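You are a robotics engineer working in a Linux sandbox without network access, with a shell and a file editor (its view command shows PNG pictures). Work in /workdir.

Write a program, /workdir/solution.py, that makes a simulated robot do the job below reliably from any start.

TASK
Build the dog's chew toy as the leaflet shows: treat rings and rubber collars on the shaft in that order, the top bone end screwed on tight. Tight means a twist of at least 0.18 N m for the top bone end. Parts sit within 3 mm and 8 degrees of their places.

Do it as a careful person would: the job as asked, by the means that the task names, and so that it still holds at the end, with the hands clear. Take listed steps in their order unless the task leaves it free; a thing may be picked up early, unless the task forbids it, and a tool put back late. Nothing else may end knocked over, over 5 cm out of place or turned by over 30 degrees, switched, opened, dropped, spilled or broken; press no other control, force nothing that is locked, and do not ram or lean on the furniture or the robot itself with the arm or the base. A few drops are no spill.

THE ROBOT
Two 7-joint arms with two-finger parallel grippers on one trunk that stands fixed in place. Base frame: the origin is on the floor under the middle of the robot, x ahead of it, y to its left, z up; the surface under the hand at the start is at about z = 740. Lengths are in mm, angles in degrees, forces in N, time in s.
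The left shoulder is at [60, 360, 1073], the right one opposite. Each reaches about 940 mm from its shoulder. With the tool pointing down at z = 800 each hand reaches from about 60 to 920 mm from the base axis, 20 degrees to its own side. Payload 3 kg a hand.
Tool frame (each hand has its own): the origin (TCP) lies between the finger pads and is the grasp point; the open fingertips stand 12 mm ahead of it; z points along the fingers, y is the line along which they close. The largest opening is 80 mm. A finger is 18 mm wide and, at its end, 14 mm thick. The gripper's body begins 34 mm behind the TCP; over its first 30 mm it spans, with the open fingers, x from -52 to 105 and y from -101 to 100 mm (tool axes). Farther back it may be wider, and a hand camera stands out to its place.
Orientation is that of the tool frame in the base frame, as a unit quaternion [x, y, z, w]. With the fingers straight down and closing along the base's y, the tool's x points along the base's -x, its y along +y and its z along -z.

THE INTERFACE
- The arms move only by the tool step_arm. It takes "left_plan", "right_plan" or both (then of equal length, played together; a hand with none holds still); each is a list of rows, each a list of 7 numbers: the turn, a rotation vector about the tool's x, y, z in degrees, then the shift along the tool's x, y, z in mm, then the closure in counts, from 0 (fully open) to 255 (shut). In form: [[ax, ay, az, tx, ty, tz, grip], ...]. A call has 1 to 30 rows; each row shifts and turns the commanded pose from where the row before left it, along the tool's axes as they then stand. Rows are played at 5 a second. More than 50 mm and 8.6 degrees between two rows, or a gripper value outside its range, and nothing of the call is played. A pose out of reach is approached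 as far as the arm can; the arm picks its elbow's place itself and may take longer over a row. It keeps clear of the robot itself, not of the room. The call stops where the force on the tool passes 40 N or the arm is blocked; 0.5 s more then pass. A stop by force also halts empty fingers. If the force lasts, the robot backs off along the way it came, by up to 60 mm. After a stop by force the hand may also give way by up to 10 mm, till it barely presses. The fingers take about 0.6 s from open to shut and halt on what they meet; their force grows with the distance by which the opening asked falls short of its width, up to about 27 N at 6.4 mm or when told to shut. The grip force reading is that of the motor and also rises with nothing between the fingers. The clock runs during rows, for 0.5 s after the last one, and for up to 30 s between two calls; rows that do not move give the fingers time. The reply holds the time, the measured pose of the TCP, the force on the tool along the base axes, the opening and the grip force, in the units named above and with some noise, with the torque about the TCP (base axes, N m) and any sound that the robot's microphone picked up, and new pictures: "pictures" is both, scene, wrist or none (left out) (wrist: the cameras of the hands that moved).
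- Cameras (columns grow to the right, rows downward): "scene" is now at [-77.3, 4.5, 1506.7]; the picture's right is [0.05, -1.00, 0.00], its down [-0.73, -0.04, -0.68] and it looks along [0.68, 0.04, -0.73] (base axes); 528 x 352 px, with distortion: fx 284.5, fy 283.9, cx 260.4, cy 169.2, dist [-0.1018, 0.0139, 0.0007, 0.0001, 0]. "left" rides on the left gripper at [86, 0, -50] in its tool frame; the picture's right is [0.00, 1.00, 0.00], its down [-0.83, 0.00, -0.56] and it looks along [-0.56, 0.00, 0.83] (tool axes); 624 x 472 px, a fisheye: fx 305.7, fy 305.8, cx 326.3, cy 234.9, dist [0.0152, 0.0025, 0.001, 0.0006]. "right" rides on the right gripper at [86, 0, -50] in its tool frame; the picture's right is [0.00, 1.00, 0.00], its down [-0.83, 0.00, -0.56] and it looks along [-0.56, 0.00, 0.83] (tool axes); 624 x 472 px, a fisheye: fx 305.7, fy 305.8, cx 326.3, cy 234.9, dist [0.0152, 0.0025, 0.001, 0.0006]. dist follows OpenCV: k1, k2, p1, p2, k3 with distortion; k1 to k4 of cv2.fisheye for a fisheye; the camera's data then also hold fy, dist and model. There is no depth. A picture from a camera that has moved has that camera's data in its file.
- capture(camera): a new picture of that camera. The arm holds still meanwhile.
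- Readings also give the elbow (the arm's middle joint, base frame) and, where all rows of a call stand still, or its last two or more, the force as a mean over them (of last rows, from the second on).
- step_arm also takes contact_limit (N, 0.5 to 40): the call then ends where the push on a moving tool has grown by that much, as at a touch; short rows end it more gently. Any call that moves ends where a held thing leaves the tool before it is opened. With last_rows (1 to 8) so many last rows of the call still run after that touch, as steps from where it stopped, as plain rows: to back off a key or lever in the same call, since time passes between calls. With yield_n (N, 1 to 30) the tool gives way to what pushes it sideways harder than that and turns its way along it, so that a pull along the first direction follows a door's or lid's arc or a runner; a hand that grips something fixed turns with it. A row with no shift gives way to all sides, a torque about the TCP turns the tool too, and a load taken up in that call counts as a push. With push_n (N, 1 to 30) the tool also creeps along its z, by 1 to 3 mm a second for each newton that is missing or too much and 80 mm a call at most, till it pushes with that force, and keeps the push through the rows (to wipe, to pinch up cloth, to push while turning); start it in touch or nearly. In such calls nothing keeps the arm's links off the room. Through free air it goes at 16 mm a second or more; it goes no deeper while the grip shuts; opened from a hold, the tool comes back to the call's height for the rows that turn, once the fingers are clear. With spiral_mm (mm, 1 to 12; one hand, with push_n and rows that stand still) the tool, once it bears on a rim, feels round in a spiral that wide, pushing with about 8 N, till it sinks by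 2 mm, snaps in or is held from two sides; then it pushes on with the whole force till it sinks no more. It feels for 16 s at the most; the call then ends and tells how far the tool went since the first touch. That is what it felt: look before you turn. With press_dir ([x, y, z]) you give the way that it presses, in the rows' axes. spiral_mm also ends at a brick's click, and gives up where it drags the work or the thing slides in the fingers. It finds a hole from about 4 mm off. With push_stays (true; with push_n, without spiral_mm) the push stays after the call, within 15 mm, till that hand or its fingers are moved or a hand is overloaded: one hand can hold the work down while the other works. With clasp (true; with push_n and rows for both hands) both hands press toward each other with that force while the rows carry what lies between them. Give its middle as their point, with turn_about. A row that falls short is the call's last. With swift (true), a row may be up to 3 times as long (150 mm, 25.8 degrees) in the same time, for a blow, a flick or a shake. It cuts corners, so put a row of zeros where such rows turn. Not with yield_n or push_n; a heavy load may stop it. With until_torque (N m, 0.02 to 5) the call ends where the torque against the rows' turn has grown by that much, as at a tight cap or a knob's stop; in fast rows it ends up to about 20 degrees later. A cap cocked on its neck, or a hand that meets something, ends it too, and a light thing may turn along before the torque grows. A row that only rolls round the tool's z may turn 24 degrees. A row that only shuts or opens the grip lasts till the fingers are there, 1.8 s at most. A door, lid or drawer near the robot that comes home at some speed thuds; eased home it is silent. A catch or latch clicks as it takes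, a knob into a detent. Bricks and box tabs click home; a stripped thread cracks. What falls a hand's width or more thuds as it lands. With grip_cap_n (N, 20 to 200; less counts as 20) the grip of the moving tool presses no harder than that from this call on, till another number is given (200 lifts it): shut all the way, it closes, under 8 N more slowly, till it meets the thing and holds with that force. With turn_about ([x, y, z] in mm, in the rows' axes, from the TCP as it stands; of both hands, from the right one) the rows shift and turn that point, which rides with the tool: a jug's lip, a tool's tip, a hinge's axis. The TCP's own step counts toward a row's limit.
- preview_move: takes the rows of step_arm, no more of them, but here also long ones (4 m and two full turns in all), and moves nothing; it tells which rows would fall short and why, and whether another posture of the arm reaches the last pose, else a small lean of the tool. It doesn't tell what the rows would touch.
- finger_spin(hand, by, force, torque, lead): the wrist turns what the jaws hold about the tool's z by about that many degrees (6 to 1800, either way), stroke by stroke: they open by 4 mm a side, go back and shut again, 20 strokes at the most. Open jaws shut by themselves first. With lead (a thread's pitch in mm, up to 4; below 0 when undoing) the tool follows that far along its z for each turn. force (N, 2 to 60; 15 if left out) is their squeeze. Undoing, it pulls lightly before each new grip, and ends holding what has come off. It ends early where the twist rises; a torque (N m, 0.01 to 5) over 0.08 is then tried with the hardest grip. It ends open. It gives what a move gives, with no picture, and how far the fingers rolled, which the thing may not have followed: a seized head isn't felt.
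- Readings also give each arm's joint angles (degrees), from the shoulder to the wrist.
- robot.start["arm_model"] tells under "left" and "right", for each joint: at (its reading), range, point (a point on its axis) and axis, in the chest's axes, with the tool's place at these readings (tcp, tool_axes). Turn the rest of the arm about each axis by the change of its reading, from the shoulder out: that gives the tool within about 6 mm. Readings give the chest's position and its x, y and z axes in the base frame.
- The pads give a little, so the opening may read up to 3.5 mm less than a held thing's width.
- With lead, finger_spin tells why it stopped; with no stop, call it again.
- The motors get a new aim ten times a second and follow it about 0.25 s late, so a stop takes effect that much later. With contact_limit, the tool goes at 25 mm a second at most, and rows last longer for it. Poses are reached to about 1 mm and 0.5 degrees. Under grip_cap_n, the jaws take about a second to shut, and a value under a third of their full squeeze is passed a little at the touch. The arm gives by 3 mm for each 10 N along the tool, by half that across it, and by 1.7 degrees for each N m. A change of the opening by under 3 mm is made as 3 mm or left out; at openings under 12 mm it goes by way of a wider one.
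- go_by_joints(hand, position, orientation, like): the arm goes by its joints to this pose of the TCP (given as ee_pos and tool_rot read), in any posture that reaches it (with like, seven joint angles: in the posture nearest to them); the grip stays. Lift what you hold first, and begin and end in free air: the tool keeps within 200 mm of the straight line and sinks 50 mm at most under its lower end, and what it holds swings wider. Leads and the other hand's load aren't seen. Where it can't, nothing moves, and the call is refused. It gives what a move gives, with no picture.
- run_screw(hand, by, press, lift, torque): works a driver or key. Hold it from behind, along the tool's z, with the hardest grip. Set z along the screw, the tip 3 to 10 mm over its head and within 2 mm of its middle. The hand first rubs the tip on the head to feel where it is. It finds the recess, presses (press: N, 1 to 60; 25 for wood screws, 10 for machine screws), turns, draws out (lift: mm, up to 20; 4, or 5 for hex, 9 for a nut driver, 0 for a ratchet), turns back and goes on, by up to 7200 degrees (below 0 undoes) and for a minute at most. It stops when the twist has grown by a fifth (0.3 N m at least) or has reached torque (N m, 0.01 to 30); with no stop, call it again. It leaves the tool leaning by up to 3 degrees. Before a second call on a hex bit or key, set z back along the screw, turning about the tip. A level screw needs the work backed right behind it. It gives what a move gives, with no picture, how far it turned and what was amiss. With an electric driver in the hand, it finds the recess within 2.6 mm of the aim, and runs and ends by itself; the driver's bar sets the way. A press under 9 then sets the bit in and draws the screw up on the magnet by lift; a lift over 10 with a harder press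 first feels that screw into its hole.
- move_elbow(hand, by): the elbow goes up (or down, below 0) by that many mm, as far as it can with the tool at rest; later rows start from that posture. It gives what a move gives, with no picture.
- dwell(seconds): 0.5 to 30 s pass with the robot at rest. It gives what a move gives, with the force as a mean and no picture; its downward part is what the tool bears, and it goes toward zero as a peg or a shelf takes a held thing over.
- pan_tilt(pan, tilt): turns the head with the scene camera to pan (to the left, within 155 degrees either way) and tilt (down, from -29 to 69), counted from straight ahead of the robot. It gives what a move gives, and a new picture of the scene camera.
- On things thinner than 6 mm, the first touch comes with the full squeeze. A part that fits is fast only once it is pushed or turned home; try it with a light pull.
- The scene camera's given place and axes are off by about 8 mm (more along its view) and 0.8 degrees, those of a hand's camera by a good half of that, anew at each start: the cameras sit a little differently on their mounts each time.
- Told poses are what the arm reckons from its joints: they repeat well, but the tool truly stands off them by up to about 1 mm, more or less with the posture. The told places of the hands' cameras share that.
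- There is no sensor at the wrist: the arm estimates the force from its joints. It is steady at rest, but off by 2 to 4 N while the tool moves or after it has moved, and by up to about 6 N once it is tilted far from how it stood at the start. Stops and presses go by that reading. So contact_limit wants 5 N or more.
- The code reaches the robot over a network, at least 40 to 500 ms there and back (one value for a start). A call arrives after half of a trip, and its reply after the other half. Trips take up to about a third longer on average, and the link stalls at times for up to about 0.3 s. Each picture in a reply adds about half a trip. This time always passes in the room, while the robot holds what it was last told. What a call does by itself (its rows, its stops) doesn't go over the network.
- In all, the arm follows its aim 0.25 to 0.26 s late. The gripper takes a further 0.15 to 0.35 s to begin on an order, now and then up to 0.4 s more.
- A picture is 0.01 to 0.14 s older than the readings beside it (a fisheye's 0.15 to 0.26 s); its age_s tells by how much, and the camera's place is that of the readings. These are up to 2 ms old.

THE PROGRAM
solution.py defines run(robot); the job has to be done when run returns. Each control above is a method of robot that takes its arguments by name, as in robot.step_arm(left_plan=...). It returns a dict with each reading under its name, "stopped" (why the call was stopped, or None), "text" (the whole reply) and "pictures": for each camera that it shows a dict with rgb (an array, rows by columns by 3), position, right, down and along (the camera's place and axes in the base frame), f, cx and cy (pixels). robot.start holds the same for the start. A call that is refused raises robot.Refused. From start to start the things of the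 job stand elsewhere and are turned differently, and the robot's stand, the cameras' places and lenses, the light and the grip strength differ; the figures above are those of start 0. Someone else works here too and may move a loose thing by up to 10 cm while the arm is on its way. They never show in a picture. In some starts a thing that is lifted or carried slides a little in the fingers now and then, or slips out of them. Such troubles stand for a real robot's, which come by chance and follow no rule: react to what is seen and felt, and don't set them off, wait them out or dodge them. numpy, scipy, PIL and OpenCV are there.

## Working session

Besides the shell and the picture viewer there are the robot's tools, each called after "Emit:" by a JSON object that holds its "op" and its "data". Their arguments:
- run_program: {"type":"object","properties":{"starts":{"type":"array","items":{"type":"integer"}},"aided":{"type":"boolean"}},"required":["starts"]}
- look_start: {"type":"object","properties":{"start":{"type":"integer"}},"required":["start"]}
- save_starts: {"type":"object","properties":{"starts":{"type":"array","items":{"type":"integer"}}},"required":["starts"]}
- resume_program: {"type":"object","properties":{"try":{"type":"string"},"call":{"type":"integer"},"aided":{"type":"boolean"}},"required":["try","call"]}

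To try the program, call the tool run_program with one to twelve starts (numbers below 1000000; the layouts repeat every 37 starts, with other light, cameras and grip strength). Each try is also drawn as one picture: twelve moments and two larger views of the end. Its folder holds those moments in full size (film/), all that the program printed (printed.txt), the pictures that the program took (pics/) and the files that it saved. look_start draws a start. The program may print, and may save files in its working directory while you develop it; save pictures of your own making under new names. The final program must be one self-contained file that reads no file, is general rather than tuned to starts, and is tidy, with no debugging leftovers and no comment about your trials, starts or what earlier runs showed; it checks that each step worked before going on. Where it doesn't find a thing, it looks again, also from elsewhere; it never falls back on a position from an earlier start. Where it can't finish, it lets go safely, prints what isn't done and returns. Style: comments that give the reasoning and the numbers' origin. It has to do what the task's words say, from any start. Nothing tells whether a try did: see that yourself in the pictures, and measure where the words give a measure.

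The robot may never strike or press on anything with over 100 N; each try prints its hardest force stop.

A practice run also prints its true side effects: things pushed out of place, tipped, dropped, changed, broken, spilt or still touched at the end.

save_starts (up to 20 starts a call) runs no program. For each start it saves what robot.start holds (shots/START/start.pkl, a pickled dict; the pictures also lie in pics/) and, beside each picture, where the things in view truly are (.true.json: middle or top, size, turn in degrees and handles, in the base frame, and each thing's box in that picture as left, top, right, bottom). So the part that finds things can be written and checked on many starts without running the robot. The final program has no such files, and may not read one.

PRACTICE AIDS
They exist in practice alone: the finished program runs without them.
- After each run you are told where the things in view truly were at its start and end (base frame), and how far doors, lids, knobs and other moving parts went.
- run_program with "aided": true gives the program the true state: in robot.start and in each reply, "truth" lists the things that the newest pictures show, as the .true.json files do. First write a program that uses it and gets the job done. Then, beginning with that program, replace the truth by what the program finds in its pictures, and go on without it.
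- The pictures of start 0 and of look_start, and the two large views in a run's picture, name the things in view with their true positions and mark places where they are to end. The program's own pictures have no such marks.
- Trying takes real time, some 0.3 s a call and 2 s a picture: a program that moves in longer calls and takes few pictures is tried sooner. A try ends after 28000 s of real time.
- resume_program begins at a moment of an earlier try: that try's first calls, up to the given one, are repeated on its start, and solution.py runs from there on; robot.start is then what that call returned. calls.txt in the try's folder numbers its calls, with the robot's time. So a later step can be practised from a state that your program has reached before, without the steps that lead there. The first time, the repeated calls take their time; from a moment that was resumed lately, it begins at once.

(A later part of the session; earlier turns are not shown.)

```bash
cd /workdir; cat src/d_arm.py src/e_plan.py
```

```text
# ---------------------------------------------------------------- the arms

TRAVEL = BOARD + TIP + 60       # at this height a hand and its load pass over the toy
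REACH = 709                     # from shoulder to wrist: the 719 of arm_model, less a reserve
POSTURE = [-21, -25, 0, 145, 0, 60, -21]    # the joints at the parking place, with the elbow straight up


class Setback(Exception):
    """A step went wrong in a way that a new look and another go may mend."""


class Askew(Setback):
    """The load has slid in the hand and has to be taken anew; all else is as it was."""


class Link:
    """The robot and its latest readings."""

    def __init__(self, robot):
        self.robot, self.readings = robot, robot.start

    def step(self, **arguments):
        """Returns why the move was stopped, or None."""
        self.readings = self.robot.step_arm(**arguments)
        return self.readings["stopped"]


class Arm:
    """An arm with its hand, its camera, and what it holds."""

    def __init__(self, link, name):
        self.link, self.name = link, name
        self.side = 1 if name == "left" else -1
        model = link.readings["arm_model"][name]
        self.shoulder = np.add(link.readings["chest position"], model["point"][0])
        self.mount = Mount(self.pose.into(link.readings["pictures"][name]["position"]))
        self.home = tool_pose([420, 500 * self.side, 1030], 0)      # out of the other arm's way
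        self.opening = self.gap
        self.load = None        # the thing in the hand
        self.hold = None        # and its pose in the tool frame
        self.hold_known = True  # false once it has slid too far to be made out
        self.source = None      # where it was picked up
        self.refused = set()    # grips, with their things, that the joints turned out not to allow

    def reading(self, name):
        return self.link.readings[f"{self.name}_{name}"]

    @property
    def pose(self):
        rot = Rotation.from_quat(self.reading("tool_rot")).as_matrix()
        return Pose(np.array(self.reading("ee_pos")), rot)

    @property
    def gap(self):
        return self.reading("finger_gap")

    def look(self):
        picture = self.link.robot.capture(camera=self.name)["pictures"][self.name]
        return View(picture, self.pose, self.gap, self.mount)

    def wrist(self, tool):
        """By arm_model, the last joint sits 207 mm behind the TCP and 88 mm beside the wrist."""
        joint = tool.out([0, 0, -207])
        inward = tool.into(self.shoulder) * [1, 1, 0]
        return joint + 88 * tool.rot @ unit(inward)

    def stretch(self, tool):
        return np.linalg.norm(self.wrist(tool) - self.shoulder)

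    def reaches(self, tool):
        return self.stretch(tool) < REACH and abs(self.winding(tool)) < 150

    def bearing(self, point):
        return np.degrees(np.arctan2(point[1] - self.shoulder[1], point[0] - self.shoulder[0]))

    def winding(self, tool):
        """The hand's yaw from the middle of the last joint's range, which runs 164 degrees each way."""
        return wrap(tool.yaw - self.bearing(tool.pos) + 45 * self.side)

    def wound(self, tool, least):
        """The pose as it is or half a turn on, so that its winding is within 180 degrees over least."""
        return tool if 0 <= self.winding(tool) - least < 180 else tool.turned(180 * UP, tool.pos)

    def path(self, start, goal, step):
        """Poses along a straight line, step mm and a fifth as many degrees apart, like the limits of
        a row. The hand turns the way round that its last joint allows."""
        spin = self.winding(goal) - self.winding(start) + self.bearing(goal.pos) - self.bearing(start.pos)
        rest = turn_of(start.rot.T @ turn(-spin * UP) @ goal.rot)
        count = int(max(np.linalg.norm(goal.pos - start.pos) / step,
                        (abs(spin) + np.linalg.norm(rest)) / (step / 5))) + 1
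        return [Pose(start.pos + t * (goal.pos - start.pos), turn(t * spin * UP) @ start.rot @ turn(t * rest))
                for t in np.arange(1, count + 1) / count]

    def rows(self, poses):
        """The rows for step_arm that lead through the poses."""
        grip = float(np.clip(255 * (1 - self.opening / 80), 0, 255))
        steps = [a.inverse() @ b for a, b in zip([self.pose, *poses], poses)]
        return [[*turn_of(s.rot).tolist(), *s.pos.tolist(), grip] for s in steps]

    def play(self, poses, **options):
        """Runs through the poses and lets the arm settle. Returns why it was stopped, or None."""
        rows = self.rows([*poses, poses[-1]])
        for k in range(0, len(rows), 30):
            stopped = self.link.step(**{f"{self.name}_plan": rows[k:k + 30]}, **options)
            if self.load and not self.holds():
                name, self.load = self.load.kind.name, None
                raise Setback(f"the {name} is no longer between the fingers")
            if stopped:
                return stopped
        return None

    def holds(self):
        """Empty jaws either shut or, at a collar's opening, read no force; a collar gives 2 N or more."""
        width = self.load.kind.width
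        return 0.5 * width < self.gap < width + 8 and self.reading("grip_force") > 1

    def feel_to(self, goal, step=4, limit=6):
        """A slow move that ends at a touch. Returns whether it did."""
        return bool(self.play(self.path(self.pose, goal, step), contact_limit=limit))

    def go(self, goal, tolerance=2.5, step=40):
        """Rows count from the commanded pose, which the arm may miss, so the rest is made up."""
        for _ in range(4):
            stopped = self.play(self.path(self.pose, goal, step))
            if stopped:
                raise Setback(f"the {self.name} arm was stopped: {stopped}")
            miss = goal.inverse() @ self.pose
            if np.linalg.norm(miss.pos) < tolerance and np.linalg.norm(turn_of(miss.rot)) < 1:
                return
        if np.linalg.norm(miss.pos) > tolerance + 3:
            raise Setback(f"the {self.name} arm falls short of its goal")

    def waypoints(self, goal):
        """Straight up, across over everything, straight down. A leaning hand that spins at arm's
        length would swing its wrist out of reach, so it then spins nearer to the shoulder."""
        up = [self.pose.at_height(TRAVEL)] if self.pose.pos[2] < TRAVEL - 4 else []
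        across = [goal.at_height(TRAVEL)] if goal.pos[2] < TRAVEL else []
        ends = [*up, self.pose][0], [*across, goal][0]
        detour = []
        if max(map(self.stretch, self.path(*ends, 100))) > max(REACH, *map(self.stretch, ends)) + 3:
            for pose in ends:
                outward = (pose.pos - self.shoulder) * [1, 1, 0]
                detour.append(pose.shifted(min(0, 620 - np.linalg.norm(outward)) * unit(outward)))
        return [*up, *detour, *across, goal]

    def travel(self, goal):
        """A long move, gentler with a load."""
        for pose in self.waypoints(goal):
            self.go(pose, step=25 if self.load else 40)

    def can_travel(self, goal):
        """Whether the joints allow the whole way; reaches() knows only two of their limits."""
        stops = [self.pose, *self.waypoints(goal)]
        poses = [pose for a, b in zip(stops, stops[1:]) for pose in self.path(a, b, 200)]
        reply = self.link.robot.preview_move(**{f"{self.name}_plan": self.rows(poses)})
        return f"{self.name} hand would fall short" not in reply

    @property
    def twisted(self):
        """Going to and fro, the shoulder's first and third joints creep against each other, till
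        the elbow sinks and the arm sweeps the table."""
        return abs(self.reading("joint angles")[2]) > 40

    def park(self):
        """Takes the hand out of the way, and there untwists the arm."""
        if np.linalg.norm(self.pose.pos - self.home.pos) > 20:
            self.travel(self.home)
        if self.twisted:
            here = dict(position=self.reading("ee_pos"), orientation=self.reading("tool_rot"))
            self.link.readings = self.link.robot.go_by_joints(hand=self.name, like=POSTURE, **here)

    def sink_to(self, goal):
        """Comes down on a pose exactly. The joints stick at small steps from rest, but keep one
        offset while they move one way, so the last millimetres go in stages that each correct it."""
        for above in (9, 6, 3, 0):
            stage = goal.shifted(above * UP)
            stopped = self.play(self.path(self.pose, stage, 15))
            if stopped or (above < 9 and self.pose.pos[2] > stage.pos[2] + 2.5):
                raise Setback(f"something is in the way of the {self.name} hand")

    def set_fingers(self, opening):
        """The jaws may overshoot on rubber, which stops the call; the same order then settles them."""
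        self.opening = opening
        for _ in range(3):
            if not self.link.step(**{f"{self.name}_plan": self.rows([self.pose] * 5)}):
                return

    def grasp(self, kind):
        """After a long run the jaws may come to rest deep in rubber, so they close on it from near by."""
        for _ in range(3):
            if kind.squeeze:
                self.set_fingers(kind.width + 3)
            self.set_fingers(kind.squeeze)
            if self.gap > kind.squeeze - 0.5 and self.reading("grip_force") > 1:
                return

    def release(self):
        """Opens only as far as is needed: other parts may lie close by."""
        width, self.load = self.load.kind.width, None
        self.set_fingers(width + 16)

    def close_in(self, tool):
        """Comes in along the fingers, round something that the other hand holds."""
        self.go(tool @ upright([0, 0, -40]))
        self.feel_to(tool, step=5, limit=7)

    def pinch_lobe(self):
        """Shuts the fingers on a bone end's lobe, which is 40 mm wide."""
        self.set_fingers(0)
        if abs(self.gap - 39) > 4:
            raise Setback("the fingers missed the bone end's lobe")

    def moment_about(self, point):
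        """The moment on the hand about the vertical through a point, in N m."""
        lever = (self.pose.pos - point) / 1000
        return self.reading("moment")[2] + np.cross(lever, self.reading("contact_force"))[2]

    def withdraw(self):
        """Lets go of what the other hand holds too, and draws back along the fingers."""
        self.load = None
        self.set_fingers(max(self.gap + 14, 62))
        self.go(self.pose @ upright([0, 0, -70]), step=20)

    @property
    def carried(self):
        """The load's pose."""
        return self.pose @ self.hold

    @property
    def square(self):
        """Whether the load sits so that the hand, fingers down, can put it on the shaft."""
        return self.hold_known and self.hold.tilt < 8 and abs(self.hold.pos[0]) < 8

    def placing(self, pos, yaw_by=0.0):
        """The tool pose that has the load's underside level and at pos."""
        load = self.carried
        level = np.cross(load.rot[:, 2], UP)
        level *= load.tilt / max(np.linalg.norm(level), 1e-9)
        return self.pose.turned(level, load.pos).turned(yaw_by * UP, load.pos).shifted(pos - load.pos)

    def twist(self, degrees, **options):
        """Turns the hand clockwise, seen from above, about the load's axis."""
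        start, axis = self.pose, self.carried.pos
        count = int(degrees / 8) + 1
        poses = [start.turned(-degrees * k / count * UP, axis) for k in range(1, count + 1)]
        stopped = self.play(poses, **options)
        if stopped:
            raise Setback(f"the {self.name} hand was stopped in turning: {stopped}")

    def set_down(self, z):
        """Levels the load, lowers it till it is borne, with its underside at about z, and lets go."""
        if self.carried.tilt > 3:
            self.go(self.placing(self.carried.pos), step=10)
        thing, tool = self.load, self.pose.shifted((z - self.carried.pos[2]) * UP)
        if self.pose.pos[2] < tool.pos[2] + 6 or not self.feel_to(tool.shifted(4 * UP)):
            self.feel_to(tool.shifted(-1.5 * UP), step=1.2, limit=5)
        thing.pose = upright([*self.carried.pos[:2], z], self.carried.yaw)
        self.release()
        self.go(self.pose.shifted(45 * UP), step=20)


# ---------------------------------------------------------------- planning

@cache
def hand_points(gap):
    """Points all over the hand's surface, closer together than the shaft is thick."""
    points = []
    for low, high in hand_boxes(gap):
        box = grid(*(np.linspace(a, b, int((b - a) / 9) + 2) for a, b in zip(low, high)))
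        points.append(box[(np.isclose(box, low) | np.isclose(box, high)).any(axis=1)])
    return np.concatenate(points)


def clearance(arm, tool, gap, things, board):
    """The room left round the hand, the wrist and the forearm.

    Hands come straight down, so where the lowest pose is clear the way to it is clear too.
    """
    hand = tool.out(hand_points(gap))
    if (hand[:, 2] < np.where(margin_on(board, hand) > -3, BOARD, TABLE) + 0.5).any():
        return 0.0
    wrist = arm.wrist(tool)
    forearm = unit(arm.shoulder - wrist)
    across = unit(np.cross(tool.rot[:, 2], forearm))
    # Wrist and forearm as balls of 50 mm radius; the elbow may swing the forearm to either side.
    balls = np.array([*(tool.out([0, 0, -z]) for z in (145, 175, 210, 245)),
                      *(wrist + a * forearm + b * across for a in (0, 50, 100, 160) for b in (-70, 0, 70))])
    points = np.r_[hand, balls]
    radii = np.r_[np.zeros(len(hand)), np.full(len(balls), 50.0)]
    # The leaflet and its twin stand 20 mm or more behind the board and lean back by 22 degrees.
    wall = BOARD_SIZE[0] / 2 + 20 + np.minimum(0.4 * (points[:, 2] - TABLE), 70)
    least = (wall - board.into(points)[:, 0] - radii).min()
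    for thing in things:
        top = thing.pose.pos[2] + thing.height
        aside = np.hypot(*(points - thing.pose.pos)[:, :2].T)
        near = (points[:, 2] - radii < top + 30) & (aside - radii < 80)
        if near.any():
            room = (distance_to(thing.kind.solids, thing.pose.into(points[near])) - radii[near]).min()
            least = min(least, room - 5 * (top > BOARD + 30))       # a touch would topple the toy
    return least


@dataclass(frozen=True, eq=False)
class Grip:
    pose: Pose          # of the tool, in the thing's frame
    gap: float          # on the way in; 0 for shut fingertips pressed on top of the thing
    cost: float         # 0 for a square grip, along the thing's axis


@cache
def grips(key):
    """Ways to take hold of a kind. Leaning ones reach farther and get past the shaft."""
    kind, found = KINDS[key], []
    gap = kind.width + 14
    if key == "toy":        # lying down, by its second ring
        return [Grip(tool_pose((SEATS[2] + 4.5) * UP, yaw, 90), gap + 8, 0) for yaw in range(0, 360, 5)]
    # The fingertips, 12 mm ahead of the TCP, stay 1.5 mm over whatever is under the gripped piece.
    floor, height, yaws, rolls = 0, 13.5, range(0, 360, 10), (0,)
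    if key == "top":        # across the waist, and high enough to clear the collar under it later
        height, yaws, rolls = 18.5, (0, 180), (0, -5, 5, -10, 10)
    if key == "shaft":      # by its thread, which stands out even from the full stack
        floor = TIP - 11
    for lean in (0, 10, 16, 22, 28, 33, -10, -18, -26, -34):
        for roll in rolls:
            tilt = tool_pose([0, 0, 0], 0, lean) @ Pose(np.zeros(3), turn([roll, 0, 0]))
            tips = hand_points(gap)[hand_points(gap)[:, 2] > 0]
            z = max(height, floor + 1.5 - tilt.out(tips)[:, 2].min())
            cost = 30 * bool(lean or roll) + abs(lean) + 10 * (lean < 0)
            found += [Grip(upright(z * UP, yaw) @ tilt, gap, cost) for yaw in yaws]
    for lean in (60, 90, -60, -90) if kind.circles else ():      # for a disc that stands on edge
        found += [Grip(tool_pose(kind.solids[0][3] / 2 * UP, yaw, lean), gap, 50) for yaw in yaws]
    for lean in (0, 10, 16, 22, 28) if key != "shaft" else ():   # for dragging it
        tilt = tool_pose([0, 0, 0], 0, lean)
        press = tilt.shifted(-tilt.out([9 * bool(lean), 0, 12]))
        found += [Grip(upright(kind.solids[0][3] * UP, yaw) @ press, 0, 55 + lean)
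                  for yaw in range(0, 360, 20)]
    return found


def best_grip(arm, thing, others, board, limit=150, presses=False):
    """The cheapest clear grip within the arm's reach and under the limit, as (cost, grip), or None."""
    options = []
    for grip in grips(thing.key):
        if grip.cost < limit and (grip.gap or presses and thing.flat) and (thing, grip) not in arm.refused:
            tool = thing.pose @ grip.pose
            if tool.tilt < 36 and arm.reaches(tool):
                slope = np.degrees(np.arcsin(abs(tool.rot[2, 1])))      # of the line between the jaws
                aside = abs(wrap(tool.yaw - arm.bearing(tool.pos)))
                options.append((grip.cost + 3 * slope + 0.03 * aside, grip, tool))
    best = None
    for cost, grip, tool in sorted(options, key=lambda option: option[0]):
        if cost >= limit:
            break
        room = clearance(arm, tool, grip.gap, others, board)
        cost += 1.5 * max(0, 12 - room) + 10 * max(0, 5 - room)     # places are known to about 2 mm
        if room > 2 and cost < limit:
            limit, best = cost, (cost, grip)
    return best


def easy_to_take(thing, takers, others, board):
    """Whether a taker can grip the thing squarely, even if it ends up 12 mm farther off."""
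    for arm in takers:
        farther = thing.pose.shifted(12 * unit(thing.pose.pos - arm.shoulder) * [1, 1, 0])
        if best_grip(arm, Thing(thing.key, farther), others, board, limit=8):
            return True
    return False


def free_spots(arm, thing, grip, takers, others, board):
    """Poses on the board, best first, in which the arm can set a thing down for a taker."""
    spots = board.out(grid(range(-115, 100, 20), range(-270, 271, 20)))
    extent = 60 if thing.key == "top" else 40       # its radius, and a finger beside it
    backward = 180 * (grip.pose.rot[2, 0] > 0.05)   # a hand that leans back reaches farther turned round

    def cost(spot):
        """A short way, but away from the other parts, and more so from the toy."""
        crowding = sum(max(0, (150 if t.key == "shaft" else 90) - np.hypot(*(t.pose.pos - spot)[:2]))
                       for t in others)
        return 6 * crowding + np.linalg.norm(spot - thing.pose.pos)

    for spot in sorted(spots, key=cost):
        if any(distance_to(t.kind.solids, t.pose.into(spot + 8 * UP)) < extent for t in others):
            continue
        for aside in (0, 30, -30, 60, -60, 90, -90):
            placed = Thing(thing.key, upright(spot, arm.bearing(spot) + aside + backward - grip.pose.yaw))
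            tool = placed.pose @ grip.pose
            if (arm.reaches(tool.shifted(10 * unit(spot - arm.shoulder)))
                    and clearance(arm, tool, grip.gap, others, board) > 10):
                if easy_to_take(placed, takers, others, board):
                    yield placed.pose
                break


def slides(arm, thing, grip, others, board):
    """The thing at each place, nearest first, to which the arm can slide it in a straight line."""
    ways = circle(16)
    side = 1 if thing.pose.pos[2] > BOARD - 6 else -1       # of the board's rim, which it has to keep off
    least = min(40, side * margin_on(board, thing.pose.pos))
    for distance in range(15, 181, 15):
        still_open = []
        for way in ways:
            moved = Thing(thing.key, thing.pose.shifted(distance * way))
            tool, rim = moved.pose @ grip.pose, moved.rim(8)
            if (arm.reaches(tool) and side * margin_on(board, moved.pose.pos) > least
                    and all(distance_to(t.kind.solids, t.pose.into(rim)).min() > 6 for t in others)
                    and clearance(arm, tool, grip.gap, others, board) > 2):
                still_open.append(way)
                yield moved
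        ways = still_open


def drag_goal(arm, thing, grip, arms, others, board):
    """The nearest place to drag a thing to from which it can be gripped, squarely if possible,
    even if it ends up 10 mm off."""
    places = list(slides(arm, thing, grip, others, board))
    for limit in (8, 55):
        for moved in places:
            outcomes = [Thing(thing.key, moved.pose.shifted(off)) for off in 10 * circle(4)]
            if all(any(best_grip(a, outcome, others, board, limit) for a in arms) for outcome in outcomes):
                return moved
    return None


def station(arm, shaft, board):
    """The hand's pose over the shaft, or None if out of reach. The camera should see both lobes
    of the bone end, and the dark board behind the tip."""
    options = []
    for aside in range(-90, 91, 10):
        yaw = arm.bearing(shaft.pose.pos) + aside
        behind = upright(shaft.pose.pos, yaw).out([125, 0, 0])
        cost = (0.1 * abs(aside) + 10 * np.cos(np.radians(yaw - shaft.pose.yaw)) ** 2
                + 0.5 * np.clip(20 - margin_on(board, behind), 0, 60))
        options.append((cost, yaw))
    for _, yaw in sorted(options):
        low = tool_pose(shaft.pose.out((TIP - 30) * UP), yaw)
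        if arm.reaches(low) and arm.reaches(low.shifted(155 * UP)) and clearance(arm, low, 66, [], board) > 3:
            return low.shifted(90 * UP)
    return None
```

```bash
cd /workdir; sed -n 1,330p src/f_job.py
```

```text
# ---------------------------------------------------------------- the job

EASY = 72               # a grip that costs more is cramped enough to move the toy out of its way
NUDGES = (0, 0, 1.3, -1.3, 2.4, -2.4)   # further goes at the tip, along the line of sight, where aim is worst
STARTING_ANGLE = 27.0   # the top is tight this far past four turns, so the two ends then line up
# Twists as read. The reading is off by up to 0.2 N m, so the least leaves the 0.18 that is asked for.
TWIST_AIM, TWIST_LEAST = 0.65, 0.42
TURN_LEAST = 7.0        # once home, the top resists with 0.03 N m or more for each further degree
HOVER = 15.0            # the toy is carried this high: clear of the board even if it slides a little
PATIENCE = 8            # setbacks in a row after which the job is given up


class Job:
    """What is known of the kit, and the steps of the work."""

    def __init__(self, robot):
        self.link = Link(robot)
        self.arms = [Arm(self.link, name) for name in ("right", "left")]
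        self.board = self.shaft = None
        self.place = None       # where the shaft stood at first
        self.loose = []
        self.count = 0          # rings and collars on their seats
        self.top = None         # the top bone end, once it is on the shaft
        self.snug = None        # its angle to the lower end when it came home
        self.twist = None       # the twist with which it was then tightened
        self.done = False

    @property
    def stack(self):
        return stack_on(self.shaft, self.count)

    @property
    def middle(self):
        """A place on the board that both arms reach from aside."""
        return np.array([self.board.pos[0] - 60, 0, BOARD])

    def other(self, arm):
        return self.arms[arm is self.arms[0]]

    def besides(self, thing, shaft=None):
        """Everything on the table but this thing."""
        shaft = shaft or self.shaft
        toy = [shaft, *stack_on(shaft, self.count)] if thing.key != "shaft" else []
        return [t for t in self.loose if t is not thing] + toy

    def takers(self, shaft=None):
        """The arms that can work over the shaft."""
        return [arm for arm in self.arms if station(arm, shaft or self.shaft, self.board)]

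    def bring(self, arm, pose):
        """Only one arm is over the board at a time."""
        self.other(arm).park()
        arm.travel(pose)

    # ------------------------------------------------------------ looking

    def survey(self, attempt):
        """Pictures of the board from three sides with each hand; later attempts stand elsewhere."""
        views = []
        dx, dy, dz = ((0, 0, 0), (-70, 60, 60), (30, -50, 30))[attempt]
        for arm in self.arms:
            for x, y, yaw, lean in ((690, 110, 60, 0), (680, 270, -90, 0), (600, 200, 0, 8)):
                self.bring(arm, tool_pose([x + dx, (y + dy) * arm.side, 1005 + dz], yaw * arm.side, lean))
                views.append(arm.look())
        return views

    def locate(self, views):
        """Finds the shaft, what is on it, and the parts still lying about. True if that is all."""
        shaft = find_shaft(self.count, views, self.board, self.shaft)
        if not shaft:
            return False
        self.shaft, self.loose = shaft, []
        held = [arm.load.key for arm in self.arms if arm.load]
        part = find_on_shaft(shaft, self.count, views)
        while self.count < len(ORDER) and part and is_seated(part, shaft, self.count):
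            self.count += 1
            part = find_on_shaft(shaft, self.count, views)
        if self.count == len(ORDER):
            self.top = part
            if not (part and is_seated(part, shaft, self.count)):
                self.snug = self.twist = None
        elif part:
            self.loose.append(part)
        wanted = [*ORDER, "top"][self.count + bool(part):]
        plans = plan_views(views, BOARD + 12)
        complete = True
        for key in dict.fromkeys(wanted):
            number = wanted.count(key) - held.count(key)
            found = find_loose(key, number, views, plans, self.board, [shaft, *self.stack, *self.loose])
            if len(found) < number and key == wanted[0] != "top" and not part:
                found += filter(None, [find_cocked(key, shaft, views)])
            self.loose += found
            complete &= len(found) == number
        return complete

    def look_around(self, first):
        """Surveys the board, and from other places again while something is missing."""
        last = self.shaft
        for attempt in range(first, first + 3):
            views = self.survey(attempt % 3)
            if self.board is None:
                self.calibrate(views)
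            if self.board is not None and self.locate(views):
                return
        if self.shaft is last:
            fallen = self.top and find_fallen(views, self.board)
            if fallen:
                self.raise_toy(fallen)
            raise Setback("the shaft is not to be seen standing on its board")

    def calibrate(self, views):
        """Corrects the cameras' mounts so that all pictures agree on where the parts lie."""
        mounts = [arm.mount for arm in self.arms]
        for mount in mounts:
            mount.white = find_white([view for view in views if view.mount is mount])
        board = find_board(views)
        if board is None:
            return
        align_cameras(views, mounts)
        self.board = find_board(views) or board
        self.locate(views)
        things = [t for t in (self.shaft, *self.loose) if t and t.flat]
        if things:
            fit(things, views, LYING, self.loose, (4, 3, 2.5, 2.5, 2.5), mounts)

    def confirm(self, thing, view, others, slack=None):
        """Corrects a thing's pose from close by. Returns how far its rim was off."""
        slack = slack or (LYING if thing.flat else TILTED / 3)
        seen = search(thing.key, spun(thing.key, thing.pose), around(16), [view], slack, others)
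        least = FAINT if thing.pose.tilt < 50 else 0.33     # of a part on edge little shows
        if not is_there(seen, [view], others, least):
            raise Setback(f"the {thing.kind.name} is not where it was")
        off = np.linalg.norm(seen.rim(0) - thing.rim(0), axis=1).max()
        thing.pose = seen.pose
        return off

    def confirm_hold(self, arm, view):
        """Corrects the load's pose in the hand. It may have slid along the fingers, and also have
        swung between them; one picture tells that less exactly, so it counts only where it is clear."""
        key, tool = "squeezed" if arm.load.kind.squeeze else arm.load.key, view.tool
        others = self.stack if arm.load is self.shaft else []
        yaws = [0] if arm.load.kind.circles else [0, 5, -5, 10, -10]    # a waist's play between the fingers
        poses = [arm.carried @ upright([0, 0, 0], yaw) for yaw in yaws]
        slid = search(key, poses, grid(zs=range(-3, 16)) @ tool.rot.T, [view], [0.7] * 3 + [2] * 3, others)
        angles = sorted(range(-48, 49, 6), key=abs)
        poses = [arm.carried.turned(angle * tool.rot[:, 1], tool.pos) for angle in angles]
        shifts = grid(range(-16, 17, 2), zs=range(-6, 17, 2)) @ tool.rot.T
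        swung = search(key, poses, shifts, [view], [3] * 3 + [6] * 3, others)
        seen = swung if swung.quality > slid.quality + 0.08 else slid
        arm.hold_known = seen.quality > FAINT
        if arm.hold_known:
            arm.hold = tool.inverse() @ seen.pose
        arm.load.pose = arm.carried

    def check_hold(self, arm, view):
        self.confirm_hold(arm, view)
        if not arm.square:
            raise Askew(f"the {arm.load.kind.name} has slid in the hand")

    # ------------------------------------------------------------ picking up and setting down

    def choose(self, thing, shaft, limit=150):
        """The cheapest way to get at a thing with the shaft standing so, as (cost, arm, grip), or None."""
        takers, options = self.takers(shaft), []
        for arm in self.arms if takers else ():
            found = best_grip(arm, thing, self.besides(thing, shaft), self.board, limit, presses=True)
            if found:
                cost, grip = found
                cost += 30 * (arm not in takers and not grip.cost)      # it would have to be set down once
                cost += 0.002 * abs(thing.pose.pos[1] - arm.shoulder[1])
                options.append((cost, arm, grip))
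        return min(options, key=lambda option: option[0], default=None)

    def approach(self, arm, thing, grip):
        """Goes over a thing and has two close looks at it, as someone may be moving it. False if
        the grip has to be chosen anew."""
        self.other(arm).park()
        if arm.twisted:
            arm.park()
        if not arm.can_travel(thing.pose @ grip.pose):
            arm.refused.add((thing, grip))
            return False
        arm.opening = grip.gap or 50
        others = self.besides(thing) + self.stack
        for move, above in ((arm.travel, 70), (arm.go, 30)):
            move((thing.pose @ grip.pose).shifted(above * UP))
            if self.confirm(thing, arm.look(), others) > 5:
                return False
        return True

    def take(self, arm, thing, grip):
        """Comes down on a thing and grips it; the opening tells whether it is between the fingers."""
        tool = thing.pose @ grip.pose
        if arm.feel_to(tool.shifted(10 * UP), limit=7):
            raise Setback(f"the fingers met something on the way down to the {thing.kind.name}")
        arm.sink_to(tool)
        arm.grasp(thing.kind)
        # The jaws bring the thing to their middle, and turn a bone end square to them.
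        hold = arm.pose.inverse() @ thing.pose
        middle = hold.out((thing.height - 5) * UP)
        if thing.key == "top":
            hold = hold.turned(-wrap(hold.yaw, 180) * UP, middle)
        arm.load, arm.hold, arm.hold_known = thing, hold.shifted([0, -middle[1], 0]), True
        arm.source = upright(thing.pose.pos, thing.pose.yaw)
        if not arm.holds() or arm.gap > thing.kind.width + 3:
            arm.release()
            raise Setback(f"the fingers missed the {thing.kind.name}")
        self.loose = [t for t in self.loose if t is not thing]

    def set_aside(self, arm):
        """Lays the load on the board, where an arm that reaches the shaft can take it squarely.
        Failing that, it goes back where it came from."""
        thing = arm.load
        lean = np.degrees(np.arctan2(*-arm.hold.rot[::2, 2]))
        if abs(lean) > 35:      # no hand leans so far near the board; let go aslant, it falls flat
            arm.hold = tool_pose(17 * UP, 0, np.clip(lean, -28, 28)).inverse()
        grip = Grip(arm.hold.inverse(), thing.kind.width + 16, 0)
        self.other(arm).park()
        spots = free_spots(arm, thing, grip, self.takers() or self.arms, self.besides(thing), self.board)
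        for spot in chain(islice(spots, 20), [arm.source]):
            if arm.can_travel(spot @ grip.pose):
                arm.travel((spot @ grip.pose).shifted(35 * UP))
                arm.set_down(spot.pos[2])
                thing.flat = True
                self.loose.append(thing)
                return
        raise Setback(f"there is no room to set the {thing.kind.name} down")

    def drag(self, arm, thing, grip):
        """Draws a part that no grip gets at over the board: rubber pads hold better than slate."""
        goal = drag_goal(arm, thing, grip, self.arms, self.besides(thing), self.board)
        if goal is None:
            arm.refused.add((thing, grip))
            return
        tool = thing.pose @ grip.pose
        arm.set_fingers(0)
        arm.go(tool.shifted(8 * UP))
        arm.feel_to(tool.shifted(-2 * UP), step=1.2, limit=5)
        start = arm.pose
        arm.play(arm.path(start, start.shifted(goal.pose.pos - thing.pose.pos), 6), push_n=5,
                 press_dir=(-UP @ start.rot).tolist())
        thing.pose = thing.pose.shifted((arm.pose.pos - start.pos) * [1, 1, 0])
        arm.go(arm.pose.shifted(45 * UP))

    def tip_over(self, thing):
        """Lays a part that stands on its narrow side flat, with a push at its upper edge."""
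        middle = thing.pose.out(thing.height / 2 * UP)
        edge = thing.rim(0, thing.height)[:, 2].max()
        for arm, way in product(self.arms, (1, -1)):
            over = tool_pose([*middle[:2], edge + 4], arm.bearing(middle))      # fingertips 8 mm lower
            start, end = (over.shifted(d * way * thing.pose.rot[:, 2] * [1, 1, 0]) for d in (-38, 5))
            if all(arm.reaches(pose) and clearance(arm, pose, 0, self.besides(thing), self.board) > 3
                   for pose in (start, end)):
                arm.set_fingers(0)
                self.bring(arm, start)
                arm.feel_to(end)
                return

    def carry_toy(self, arm, goal):
        """Moves the toy slowly and low over the board, so that it stays upright if it slips."""
        lift = (HOVER + SEAT * (arm.load is self.top)) * UP
        arm.go(arm.placing(arm.carried.at_height(BOARD).pos + lift), tolerance=1.5, step=10)
        arm.go(arm.placing(goal.pos + lift, goal.yaw - self.shaft.pose.yaw), tolerance=1.5, step=10)
        self.shaft.pose = goal

    def stand_toy(self, arm, z):
        """Sets the toy down upright, however it hangs by now, with the held piece's underside at z."""
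        self.confirm_hold(arm, arm.look())
        arm.set_down(z)

    def move_toy(self, thing, cost):
        """Takes the shaft by its tip to where it is not in the way of a thing that now costs this
        much to get at. False if that is no help."""
        others = [t for t in self.loose if t is not thing]
        unhindered = [best_grip(arm, thing, others, self.board, presses=True) for arm in self.arms]
        limit = max(min((found[0] for found in unhindered if found), default=cost) + 8, 45)
        if limit > cost - 8:
            return False
        for arm in sorted(self.arms, key=lambda arm: abs(arm.shoulder[1] - self.shaft.pose.pos[1])):
            found = best_grip(arm, self.shaft, self.loose, self.board)
            places = slides(arm, self.shaft, found[1], self.loose, self.board) if found else ()
            goal = next((moved for moved in places if self.choose(thing, moved, limit)), None)
            if goal and self.approach(arm, self.shaft, found[1]):
                self.take(arm, self.shaft, found[1])
                self.carry_toy(arm, goal.pose.at_height(BOARD))
                self.stand_toy(arm, BOARD)
                return True
        return False

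    def fetch(self, key):
        """Returns an arm that reaches the shaft and holds such a part squarely. A part that has to
        be taken at a lean, or by the other arm, is first put where that can be done."""
        for _ in range(12):
            for arm in self.arms:
                if arm.load:
                    if arm.load.key == key and arm.square and arm in self.takers():
                        return arm
                    self.set_aside(arm)
            things = [t for t in self.loose if t.key == key]
            if not things:
                raise Setback(f"no {KINDS[key].name} is to be seen")
            # Of two alike, the one nearer the shaft goes first: the stack will grow beside it.
            thing = min(things, key=lambda t: np.hypot(*(t.pose.pos - self.shaft.pose.pos)[:2]))
            cost, arm, grip = self.choose(thing, self.shaft) or (np.inf, None, None)
            if cost > EASY and self.move_toy(thing, cost):
                continue
            if not arm:
                if thing.pose.tilt > 50:
                    self.tip_over(thing)
                break
            if self.approach(arm, thing, grip):
                (self.take if grip.gap else self.drag)(arm, thing, grip)
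        raise Setback(f"no hand gets at the {KINDS[key].name}")

    # ------------------------------------------------------------ rings and collars

    def over_shaft(self, arm):
        over = station(arm, self.shaft, self.board)
        if over is None:
            raise Setback("the shaft is out of reach")
        return over

    def aim(self, arm, over, nudge):
        """Looks at the load and the shaft in one picture, so that the camera's errors cancel.
        Returns the point on the tip to aim for."""
        self.bring(arm, over)
        view = arm.look()
        self.check_hold(arm, view)
```

```bash
cd /workdir; sed -n 330,700p src/f_job.py; cat src/z_dbg.py
```

```text
        self.check_hold(arm, view)
        self.confirm(self.shaft, view, [*self.stack, arm.load])
        return self.shaft.pose.out(TIP * UP) + nudge * over.rot[:, 0]

    def goes_over(self, arm, tip):
        """Lowers the load onto the shaft. False if the tip is in the way."""
        arm.sink_to(arm.placing(tip + 4 * UP))
        if arm.feel_to(arm.placing(tip - 5 * UP), step=1.5, limit=5):
            return False
        # On to its seat, or till the palm, 34 mm behind the TCP, is 5 mm from the tip.
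        low = arm.placing(self.shaft.pose.out((SEATS[self.count] + 2) * UP))
        arm.feel_to(low.at_height(max(low.pos[2], tip[2] - 29)), step=3, limit=6)
        # A collar that swings in the fingers lets the hand sink by 10 mm, so the tip has to be right through.
        return arm.carried.pos[2] < tip[2] - 16

    def thread(self, arm):
        """Puts the ring or collar in the hand on the shaft."""
        name = arm.load.kind.name
        for nudge in NUDGES:
            over = self.over_shaft(arm)
            if self.goes_over(arm, self.aim(arm, over, nudge)):
                break
        else:
            raise Setback(f"the {name} does not go over the tip")
        arm.release()
        arm.go(arm.pose.at_height(over.pos[2]), step=20)
        view = arm.look()
        self.confirm(self.shaft, view, stack_on(self.shaft, self.count + 1))
        part = find_on_shaft(self.shaft, self.count, [view])
        if not (part and is_seated(part, self.shaft, self.count)):
            raise Setback(f"the {name} is not on its seat")
        self.count += 1
        print(f"the {name} is on the shaft")

    # ------------------------------------------------------------ the top bone end

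    @property
    def top_height(self):
        return self.top.pose.pos[2] - self.shaft.pose.pos[2]

    @property
    def top_angle(self):
        return self.top.pose.yaw - self.shaft.pose.yaw

    def turn_over(self, giver):
        """The hands meet level, high over the board, and the other one takes the top by its upper
        lobe from behind. Once that hand points down again, the hole is underneath."""
        taker, top = self.other(giver), giver.load
        self.bring(giver, tool_pose([600, 0, 1020], -90 * giver.side, 90))
        self.check_hold(giver, giver.look())
        tool = tool_pose(top.pose.out([28 * np.sign(top.pose.rot[2, 0]), 0, 7.5]), -90 * taker.side, 90)
        taker.opening = 62
        taker.travel(tool @ upright([0, 0, -90]))
        taker.close_in(tool)
        taker.pinch_lobe()
        taker.load, taker.hold_known, taker.source = top, True, giver.source
        taker.hold = taker.pose.inverse() @ top.pose @ Pose(top.height * UP, turn([180, 0, 0]))
        giver.withdraw()

    def start_thread(self, arm, nudge):
        """Sets the top on the tip and turns it as far as the wrist goes."""
        # From 65 mm higher the camera sees the tip past the near lobe.
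        over = tool_pose(self.over_shaft(arm).pos + 65 * UP, self.shaft.pose.yaw + STARTING_ANGLE)
        tip = self.aim(arm, arm.wound(over, -35), nudge)
        yaw_by = wrap(self.shaft.pose.yaw + STARTING_ANGLE - arm.carried.yaw, 180)
        arm.sink_to(arm.placing(tip + 4 * UP, yaw_by))
        arm.feel_to(arm.placing(tip - 4 * UP), step=1.2, limit=5)
        self.top = arm.load
        self.top.pose = arm.carried
        arm.play([arm.pose] * 3, push_n=6)
        arm.twist(arm.winding(arm.pose) + 140, push_n=6)

    def base_under_top(self, view, z):
        """The shaft under the top with its underside at z, however it is turned."""
        guess = Thing("shaft", upright([*self.top.pose.pos[:2], z], self.shaft.pose.yaw))
        return search("shaft", spun("shaft", guess.pose), around(2), [view], LYING / [4, 4, 1, 1, 1, 1],
                      [*stack_on(guess, self.count), self.top])

    def is_fast(self, arm):
        """A light pull on the top: if its thread has taken, the toy comes up and is set down again."""
        rest, floor = arm.carried.pos[2], self.shaft.pose.pos[2]
        arm.go(arm.pose.shifted(HOVER * UP), tolerance=1.5, step=8)
        view = arm.look()
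        self.confirm_hold(arm, view)
        standing, hanging = (self.base_under_top(view, z) for z in (floor, floor + arm.carried.pos[2] - rest))
        if standing.quality > max(hanging.quality, 0.5):
            self.top = None
            return False
        arm.set_down(rest)
        return True

    def see_toy(self, arm):
        """Looks at the top on the shaft from the hand just over it."""
        view = arm.look()
        self.confirm(self.top, view, self.stack, slack=[3, 3, 1, 0.5, 0.5, 8])
        shaft = self.base_under_top(view, self.shaft.pose.pos[2])
        if shaft.quality < 0.5:
            raise Setback("the lower bone end does not stand under the top")
        self.shaft = shaft

    def grip_top(self, arm=None):
        """Takes the top on the shaft by its waist, with the wrist wound back. Returns the arm."""
        arm = arm or next(iter(self.takers()), None)
        if arm is None:
            raise Setback("the toy is out of reach")
        top, grip = self.top, grips("top")[0]
        arm.opening = 60
        for _ in range(3):
            over = arm.wound(upright(top.pose.pos, top.pose.yaw) @ grip.pose, -35).shifted(42 * UP)
            if not self.other(arm).load:
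                self.other(arm).park()
            arm.travel(over)
            self.see_toy(arm)
            top.pose = upright(top.pose.pos, over.yaw + wrap(top.pose.yaw - over.yaw, 180))
            if abs(wrap(top.pose.yaw - over.yaw)) < 12:
                break
        self.take(arm, top, grip)
        return arm

    def screw_on(self):
        """Starts the thread. Then stroke by stroke, pressing lightly, till the top is home and
        takes the shaft along."""
        arm = self.grip_top() if self.top else self.fetch("top")
        if not self.top and shows_hole(Thing("top", arm.carried), arm.look()):
            print("the top lies upside down")
            return self.turn_over(arm)
        nudges = list(NUDGES)
        while not (self.top and self.is_fast(arm)):
            if not nudges:
                raise Setback("the top's thread does not take")
            self.start_thread(arm, nudges.pop(0))
        self.grip_top(arm)
        for _ in range(16):
            # Half a turn of the lower end would not show, so the last strokes are shorter.
            near, yaw = self.top_height < SEAT + 2.5, self.shaft.pose.yaw
            arm.twist(min(130 if near else 180, arm.winding(arm.pose) + 145), push_n=6)
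            self.top.pose = arm.carried
            arm.release()
            self.grip_top(arm)
            if abs(wrap(self.shaft.pose.yaw - yaw, 180)) > 15 and self.top_height < SEAT + 2:
                self.snug = self.top_angle
                return
        raise Setback("the top does not come home")

    def tighten(self):
        """The board's friction holds less than the twist asked for, and no hand fits on the lower
        end while it stands. So the toy is raised, and the other hand pinches a lobe from aside."""
        arm = next((arm for arm in self.arms if arm.load), None) or self.grip_top()
        helper = self.other(arm)
        spot = upright(self.middle, -90 * helper.side)
        hand = tool_pose(spot.pos, arm.pose.yaw + spot.yaw - self.shaft.pose.yaw)
        self.carry_toy(arm, upright(spot.pos, spot.yaw + arm.wound(hand, -60).yaw - hand.yaw))

        # Leaning by 60 degrees the helper's palm clears the rings; its camera then hangs 57 mm low.
        pinch, raised = tool_pose([-28, 0, 13], 0, 60), spot.shifted(61 * UP)
        helper.opening = 62
        helper.travel(raised @ pinch @ upright([0, 0, -70]))
        arm.go(arm.placing(raised.out(SEAT * UP)), step=15)
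        views = [helper.look(), arm.look()]
        self.check_hold(arm, views[1])
        if arm.hold.tilt > 4 or self.top_height < SEAT + 61 - 4:
            raise Askew("the toy has slid in the hand")
        others = [*stack_on(Thing("shaft", raised), self.count), self.top]
        shaft = search("shaft", [raised], around(8, (-3, 0, 3)), views, [5, 5, 3, 2, 2, 8], others)
        if shaft.quality < 0.5:
            raise Setback("the toy does not hang where it should")
        helper.close_in(shaft.pose @ pinch)
        idle = helper.moment_about(shaft.pose.pos)
        helper.pinch_lobe()

        # Some 30 degrees only take up the play in the two grips. Both hands feel the twist, each
        # with an error of its own; that of the leaning one has an offset as well.
        twists = [0.0, 0.0]
        while len(twists) < 22 and np.mean(twists[-2:]) < TWIST_AIM:
            arm.twist(3)
            twists.append((arm.moment_about(shaft.pose.pos) + idle - helper.moment_about(shaft.pose.pos)) / 2)
        self.twist = np.mean(sorted(twists)[-3:])
        helper.withdraw()
        self.put_back(arm)

    def put_back(self, arm):
        """Stands the toy where the shaft stood at first, and sees that it stays so."""
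        arm.go(arm.placing(self.shaft.pose.out((SEAT + HOVER) * UP)), tolerance=1.5, step=15)
        self.other(arm).park()
        hand = tool_pose(self.place.pos, arm.pose.yaw + self.place.yaw - self.shaft.pose.yaw)
        yaw_by = arm.wound(hand, np.clip(arm.winding(arm.pose) - 90, -140, -40)).yaw - hand.yaw
        if arm.reaches(tool_pose(self.place.out((SEAT + 65) * UP), hand.yaw + yaw_by)):
            self.carry_toy(arm, upright(self.place.pos, self.place.yaw + yaw_by))
        self.stand_toy(arm, BOARD + SEAT)
        self.see_toy(arm)

    def raise_toy(self, toy):
        """One hand takes the fallen toy by a ring and holds it upright, which leaves that hand's
        camera hanging 54 mm under the toy. So the other hand takes it by its top and stands it down."""
        options = [(*found, arm) for arm in self.arms if (found := best_grip(arm, toy, [], self.board))]
        if not options:
            return
        _, grip, giver = min(options, key=lambda option: option[0])
        taker, lying = self.other(giver), toy.pose @ grip.pose
        giver.opening = grip.gap
        self.bring(giver, lying.shifted(45 * UP))
        self.take(giver, toy, grip)
        try:
            giver.travel(tool_pose(self.middle + (70 + grip.pose.pos[2]) * UP, -90 * giver.side, 90))
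            self.confirm_hold(giver, giver.look())
            giver.go(giver.placing(giver.carried.pos), step=10)
            self.shaft = Thing("shaft", upright(giver.carried.pos, giver.carried.yaw))
            self.top.pose = upright(giver.carried.out(SEAT * UP))
            self.grip_top(taker)
        except Setback:
            if giver.load:
                self.bring(giver, lying.shifted(3 * UP))
                giver.release()
            raise
        self.shaft.pose = self.shaft.pose.at_height(BOARD)
        giver.withdraw()
        self.stand_toy(taker, BOARD + SEAT)

    def inspect(self):
        """Tight is what both the twist that was felt and the turn that is seen say."""
        turned = wrap(self.snug - self.top_angle - 60, 180) + 60
        print(f"the top has gone {turned:.0f} degrees past snug, under {self.twist:.2f} N m")
        tight = self.twist > TWIST_LEAST and turned > TURN_LEAST
        self.done = tight and is_seated(self.top, self.shaft, self.count)
        if not self.done:
            self.twist = None
            if turned > 35:     # it still ran freely
                self.snug = None

    # ------------------------------------------------------------ all of it

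    def stand_back(self):
        """After a setback: the pinching hand withdraws, and a hand that has the toy stands it down."""
        for arm in self.arms:
            if arm.pose.tilt > 50 and (not arm.load or self.other(arm).load):
                arm.withdraw()
        for arm in self.arms:
            if arm.load and arm.load is self.shaft:
                self.stand_toy(arm, BOARD)
            elif arm.load and arm.load is self.top:
                self.stand_toy(arm, min(arm.carried.pos[2], self.shaft.pose.pos[2] + SEAT))

    def step(self):
        """The next thing to do, by what is known to be done."""
        if self.count < len(ORDER):
            self.thread(self.fetch(ORDER[self.count]))
        elif self.snug is None:
            self.screw_on()
        elif self.twist is None:
            self.tighten()
        else:
            self.inspect()

    def build(self):
        """Step by step; after a setback everything is looked for anew."""
        setback, misses, farthest = Setback(), 0, 0
        while not self.done and misses < PATIENCE:
            try:
                if setback:
                    self.stand_back()
                    if not isinstance(setback, Askew):
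                        self.look_around(misses)
                    self.place = self.place or self.shaft.pose.at_height(BOARD)
                setback = None
                self.step()
            except (Setback, self.link.robot.Refused) as error:
                print(error)
                setback = error
            progress = self.count + (self.snug is not None) + (self.twist is not None)
            misses, farthest = (0, progress) if progress > farthest else (misses + 1, farthest)

    def leave(self):
        """Puts down whatever is still held and takes the hands away."""
        for arm in self.arms:
            for action in (self.stand_back, lambda: arm.load and self.set_aside(arm), arm.park):
                try:
                    action()
                except (Setback, self.link.robot.Refused) as setback:
                    print(setback)

    def report(self):
        if self.done:
            return "done: the chew toy is built and its top is tight"
        left = [f"put the {KINDS[key].name} on" for key in ORDER[self.count:]]
        left += ["stand the toy upright" if self.twist else "screw the top bone end on tight"]
        return "not done: " + ", ".join(left)


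def run(robot):
    job = Job(robot)
    job.build()
    job.leave()
    print(job.report())


# ================================================================ DEV ONLY
import sys as _sys, resource as _res, pickle as _pickle, functools as _ft, time as _time, traceback as _tb
np.set_printoptions(precision=1, suppress=True, linewidth=200)
_NAMES={'bone shaft':'shaft','top bone end':'top','rawhide ring':'rawhide','sweet potato ring':'potato',**{c+' rubber collar':c for c in('blue','green','purple','red')}}
_S={'depth':0,'job':None,'truth':None,'n':0,'calls':0}
_LOG=open('log.txt','w',buffering=1)
def _log(*a):
    j=_S['job']; t=j.link.readings['clock'] if j and hasattr(j,'link') else 0
    print(f"{t:6.1f} c{_S['calls']:<4d}"+'  '*_S['depth'],*a,file=_LOG)
def _fmt(x):
    if isinstance(x,Arm): return x.name
    if isinstance(x,Thing): return f'{x.key}@{_fmt(x.pose)}'
    if isinstance(x,Pose): return f'{x.pos} y{x.yaw:.1f} t{x.tilt:.1f}'
    if isinstance(x,Grip): return f'grip(c{x.cost} gap{x.gap} {_fmt(x.pose)})'
    if isinstance(x,View): return f'v{x.n}'
    if isinstance(x,(list,tuple)): return '['+', '.join(map(_fmt,x))+']' if len(x)<4 else f'[{len(x)}]'
    if isinstance(x,float): return f'{x:.2f}'
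    return str(x)
def _true(thing):
    T=[t for t in _S['truth'] or [] if _NAMES.get(t['name'])==thing.key]
    if not T: return ''
    c=thing.pose.out(thing.height/2*UP); t=min(T,key=lambda t:np.linalg.norm(c-t['centre']))
    return f"err{c-t['centre']}"+(f" yaw{wrap(thing.pose.yaw-t['yaw'],180):.1f}" if thing.key in('top','shaft') else '')+(f" truetilt{t['tilt']}" if t['tilt'] else '')
def _wrap(cls,name,after=None):
    f=getattr(cls,name)
    @_ft.wraps(f)
    def g(self,*a,**k):
        if cls is Job: _S['job']=self
        _log((self.name+'.' if cls is Arm else '')+name,*map(_fmt,a),*(f'{q}={_fmt(v)}' for q,v in k.items()))
        _S['depth']+=1; t0=_time.process_time()
        try:
            r=f(self,*a,**k)
            if r is not None or after: _log('->',_fmt(r) if r is not None else '',after(self,*a) if after else '',f'cpu{_time.process_time()-t0:.0f}' if _time.process_time()-t0>2 else '')
            return r
        except Setback as e:
            _log('!!',e); raise
        finally: _S['depth']-=1
    setattr(cls,name,g)
def _swivel(arm):
    a=unit(arm.wrist(arm.pose)-arm.shoulder); e=np.array(arm.reading('elbow'))-arm.shoulder; e=e-a*(e@a); u=unit(UP-a*a[2])
    return np.degrees(np.arctan2(np.cross(u,e)@a,u@e))*arm.side
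def _state(arm): return f"{_fmt(arm.pose)} F{arm.reading('contact_force')} M{arm.reading('moment')} gap{arm.gap} gf{arm.reading('grip_force')} q{[round(q) for q in arm.reading('joint angles')]} sw{_swivel(arm):.0f} w{arm.winding(arm.pose):.0f}"
_after={'locate':lambda j,*a:f'count {j.count} '+''.join(f'\n{"":20}{_fmt(t)} q{t.quality:.2f} {_true(t)}' for t in [j.shaft,j.top,*j.loose] if t),
        'calibrate':lambda j,*a:_fmt(j.board)+''.join(f' {m.name} {m.mount.shift} {m.mount.twist.round(2).tolist()} {m.mount.white.round(2).tolist() if m.mount.white is not None else None}' for m in j.arms),
        'confirm':lambda j,t,*a:_fmt(t)+' '+_true(t),
        'confirm_hold':lambda j,arm,*a:_fmt(arm.hold)+' '+_true(arm.load),
        'see_toy':lambda j,*a:_fmt(j.shaft)+' '+_true(j.shaft)+' top '+_fmt(j.top)+' '+_true(j.top)+f' rel {wrap(j.top.pose.yaw-j.shaft.pose.yaw,180):.0f}',
        'take':lambda j,arm,*a:_state(arm)}
for _n,_f in list(vars(Job).items()):
    if callable(_f) and _n not in('__init__','other','besides','takers','bring','choose','build','step','over_shaft','report'): _wrap(Job,_n,_after.get(_n))
for _n in ('feel_to','sink_to','set_fingers','twist','set_down','close_in','pinch_lobe','withdraw'): _wrap(Arm,_n,lambda a,*x:_state(a))
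for _n in ('travel',): _wrap(Arm,_n,lambda a,*x:f"q{[round(q) for q in a.reading('joint angles')]} sw{_swivel(a):.0f}")
_twist=Arm.twist
def _tw(self,d,**k):
    j=_S['job']; h=j.other(self)
    def mz(): return h.reading('moment')[2]+np.cross(h.pose.pos-self.carried.pos,h.reading('contact_force'))[2]/1000
    before=mz(); _twist(self,d,**k)
    if d==3: _log(f"HELPER {before:.2f} {mz():.2f} own {self.reading('moment')[2]:.2f} F{h.reading('contact_force')} M{h.reading('moment')}")
Arm.twist=_tw
_search=search
def search(key,poses,shifts,views,*a,**k):
    t=_search(key,poses,shifts,views,*a,**k)
    if len(views)<3: _log('search',_fmt(t),_fmt(views),round(t.quality,2))
    return t
_View_init=View.__init__
def _vi(self,picture,tool,gap,mount):
    _View_init(self,picture,tool,gap,mount); self.n=_S['n']=_S['n']+1
    cv2.imwrite(f'v{self.n:03d}.png',np.asarray(picture['rgb'])[...,::-1])
    _pickle.dump(dict(pic={k:v for k,v in picture.items() if k!='rgb'},tool=(tool.pos,tool.rot),gap=gap,mount=vars(mount),truth=_S['truth'],arm=_S.get('cam')),open(f'v{self.n:03d}.pkl','wb'))
View.__init__=_vi
class _Robot:
    def __init__(s,r): s._r=r; s.start=r.start; s.Refused=r.Refused; _S['truth']=r.start.get('truth')
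    def __getattr__(s,n):
        f=getattr(s._r,n)
        def g(**k):
            r=f(**k); _S['calls']+=1
            if n=='go_by_joints': _log('JOINTS',k['hand'],r[k['hand']+'_joint angles'])
            if n=='capture': _S['truth']=r.get('truth'); _S['cam']=k['camera']
            if r.get('stopped'): _log('STOP',r['stopped'][:200])
            for l in r['text'].split('\n'):
                if l.startswith(('sound','heard')) or 'thud' in l or 'click' in l or 'crack' in l: _log('TEXT',l[:200])
            return r
        return g
_run=run
class _Stop(Exception): pass
def run(robot):
    try: _run(_Robot(robot))
    except _Stop: print('dev stop')
    except Exception: _log(_tb.format_exc()); raise
    _log('END cpu',_time.process_time(),'MB',_res.getrusage(0).ru_maxrss//1024)
_STOP_AT=None
if _STOP_AT:
    def _stop(self,*a): raise _Stop()
    setattr(Job,_STOP_AT,_stop)
```

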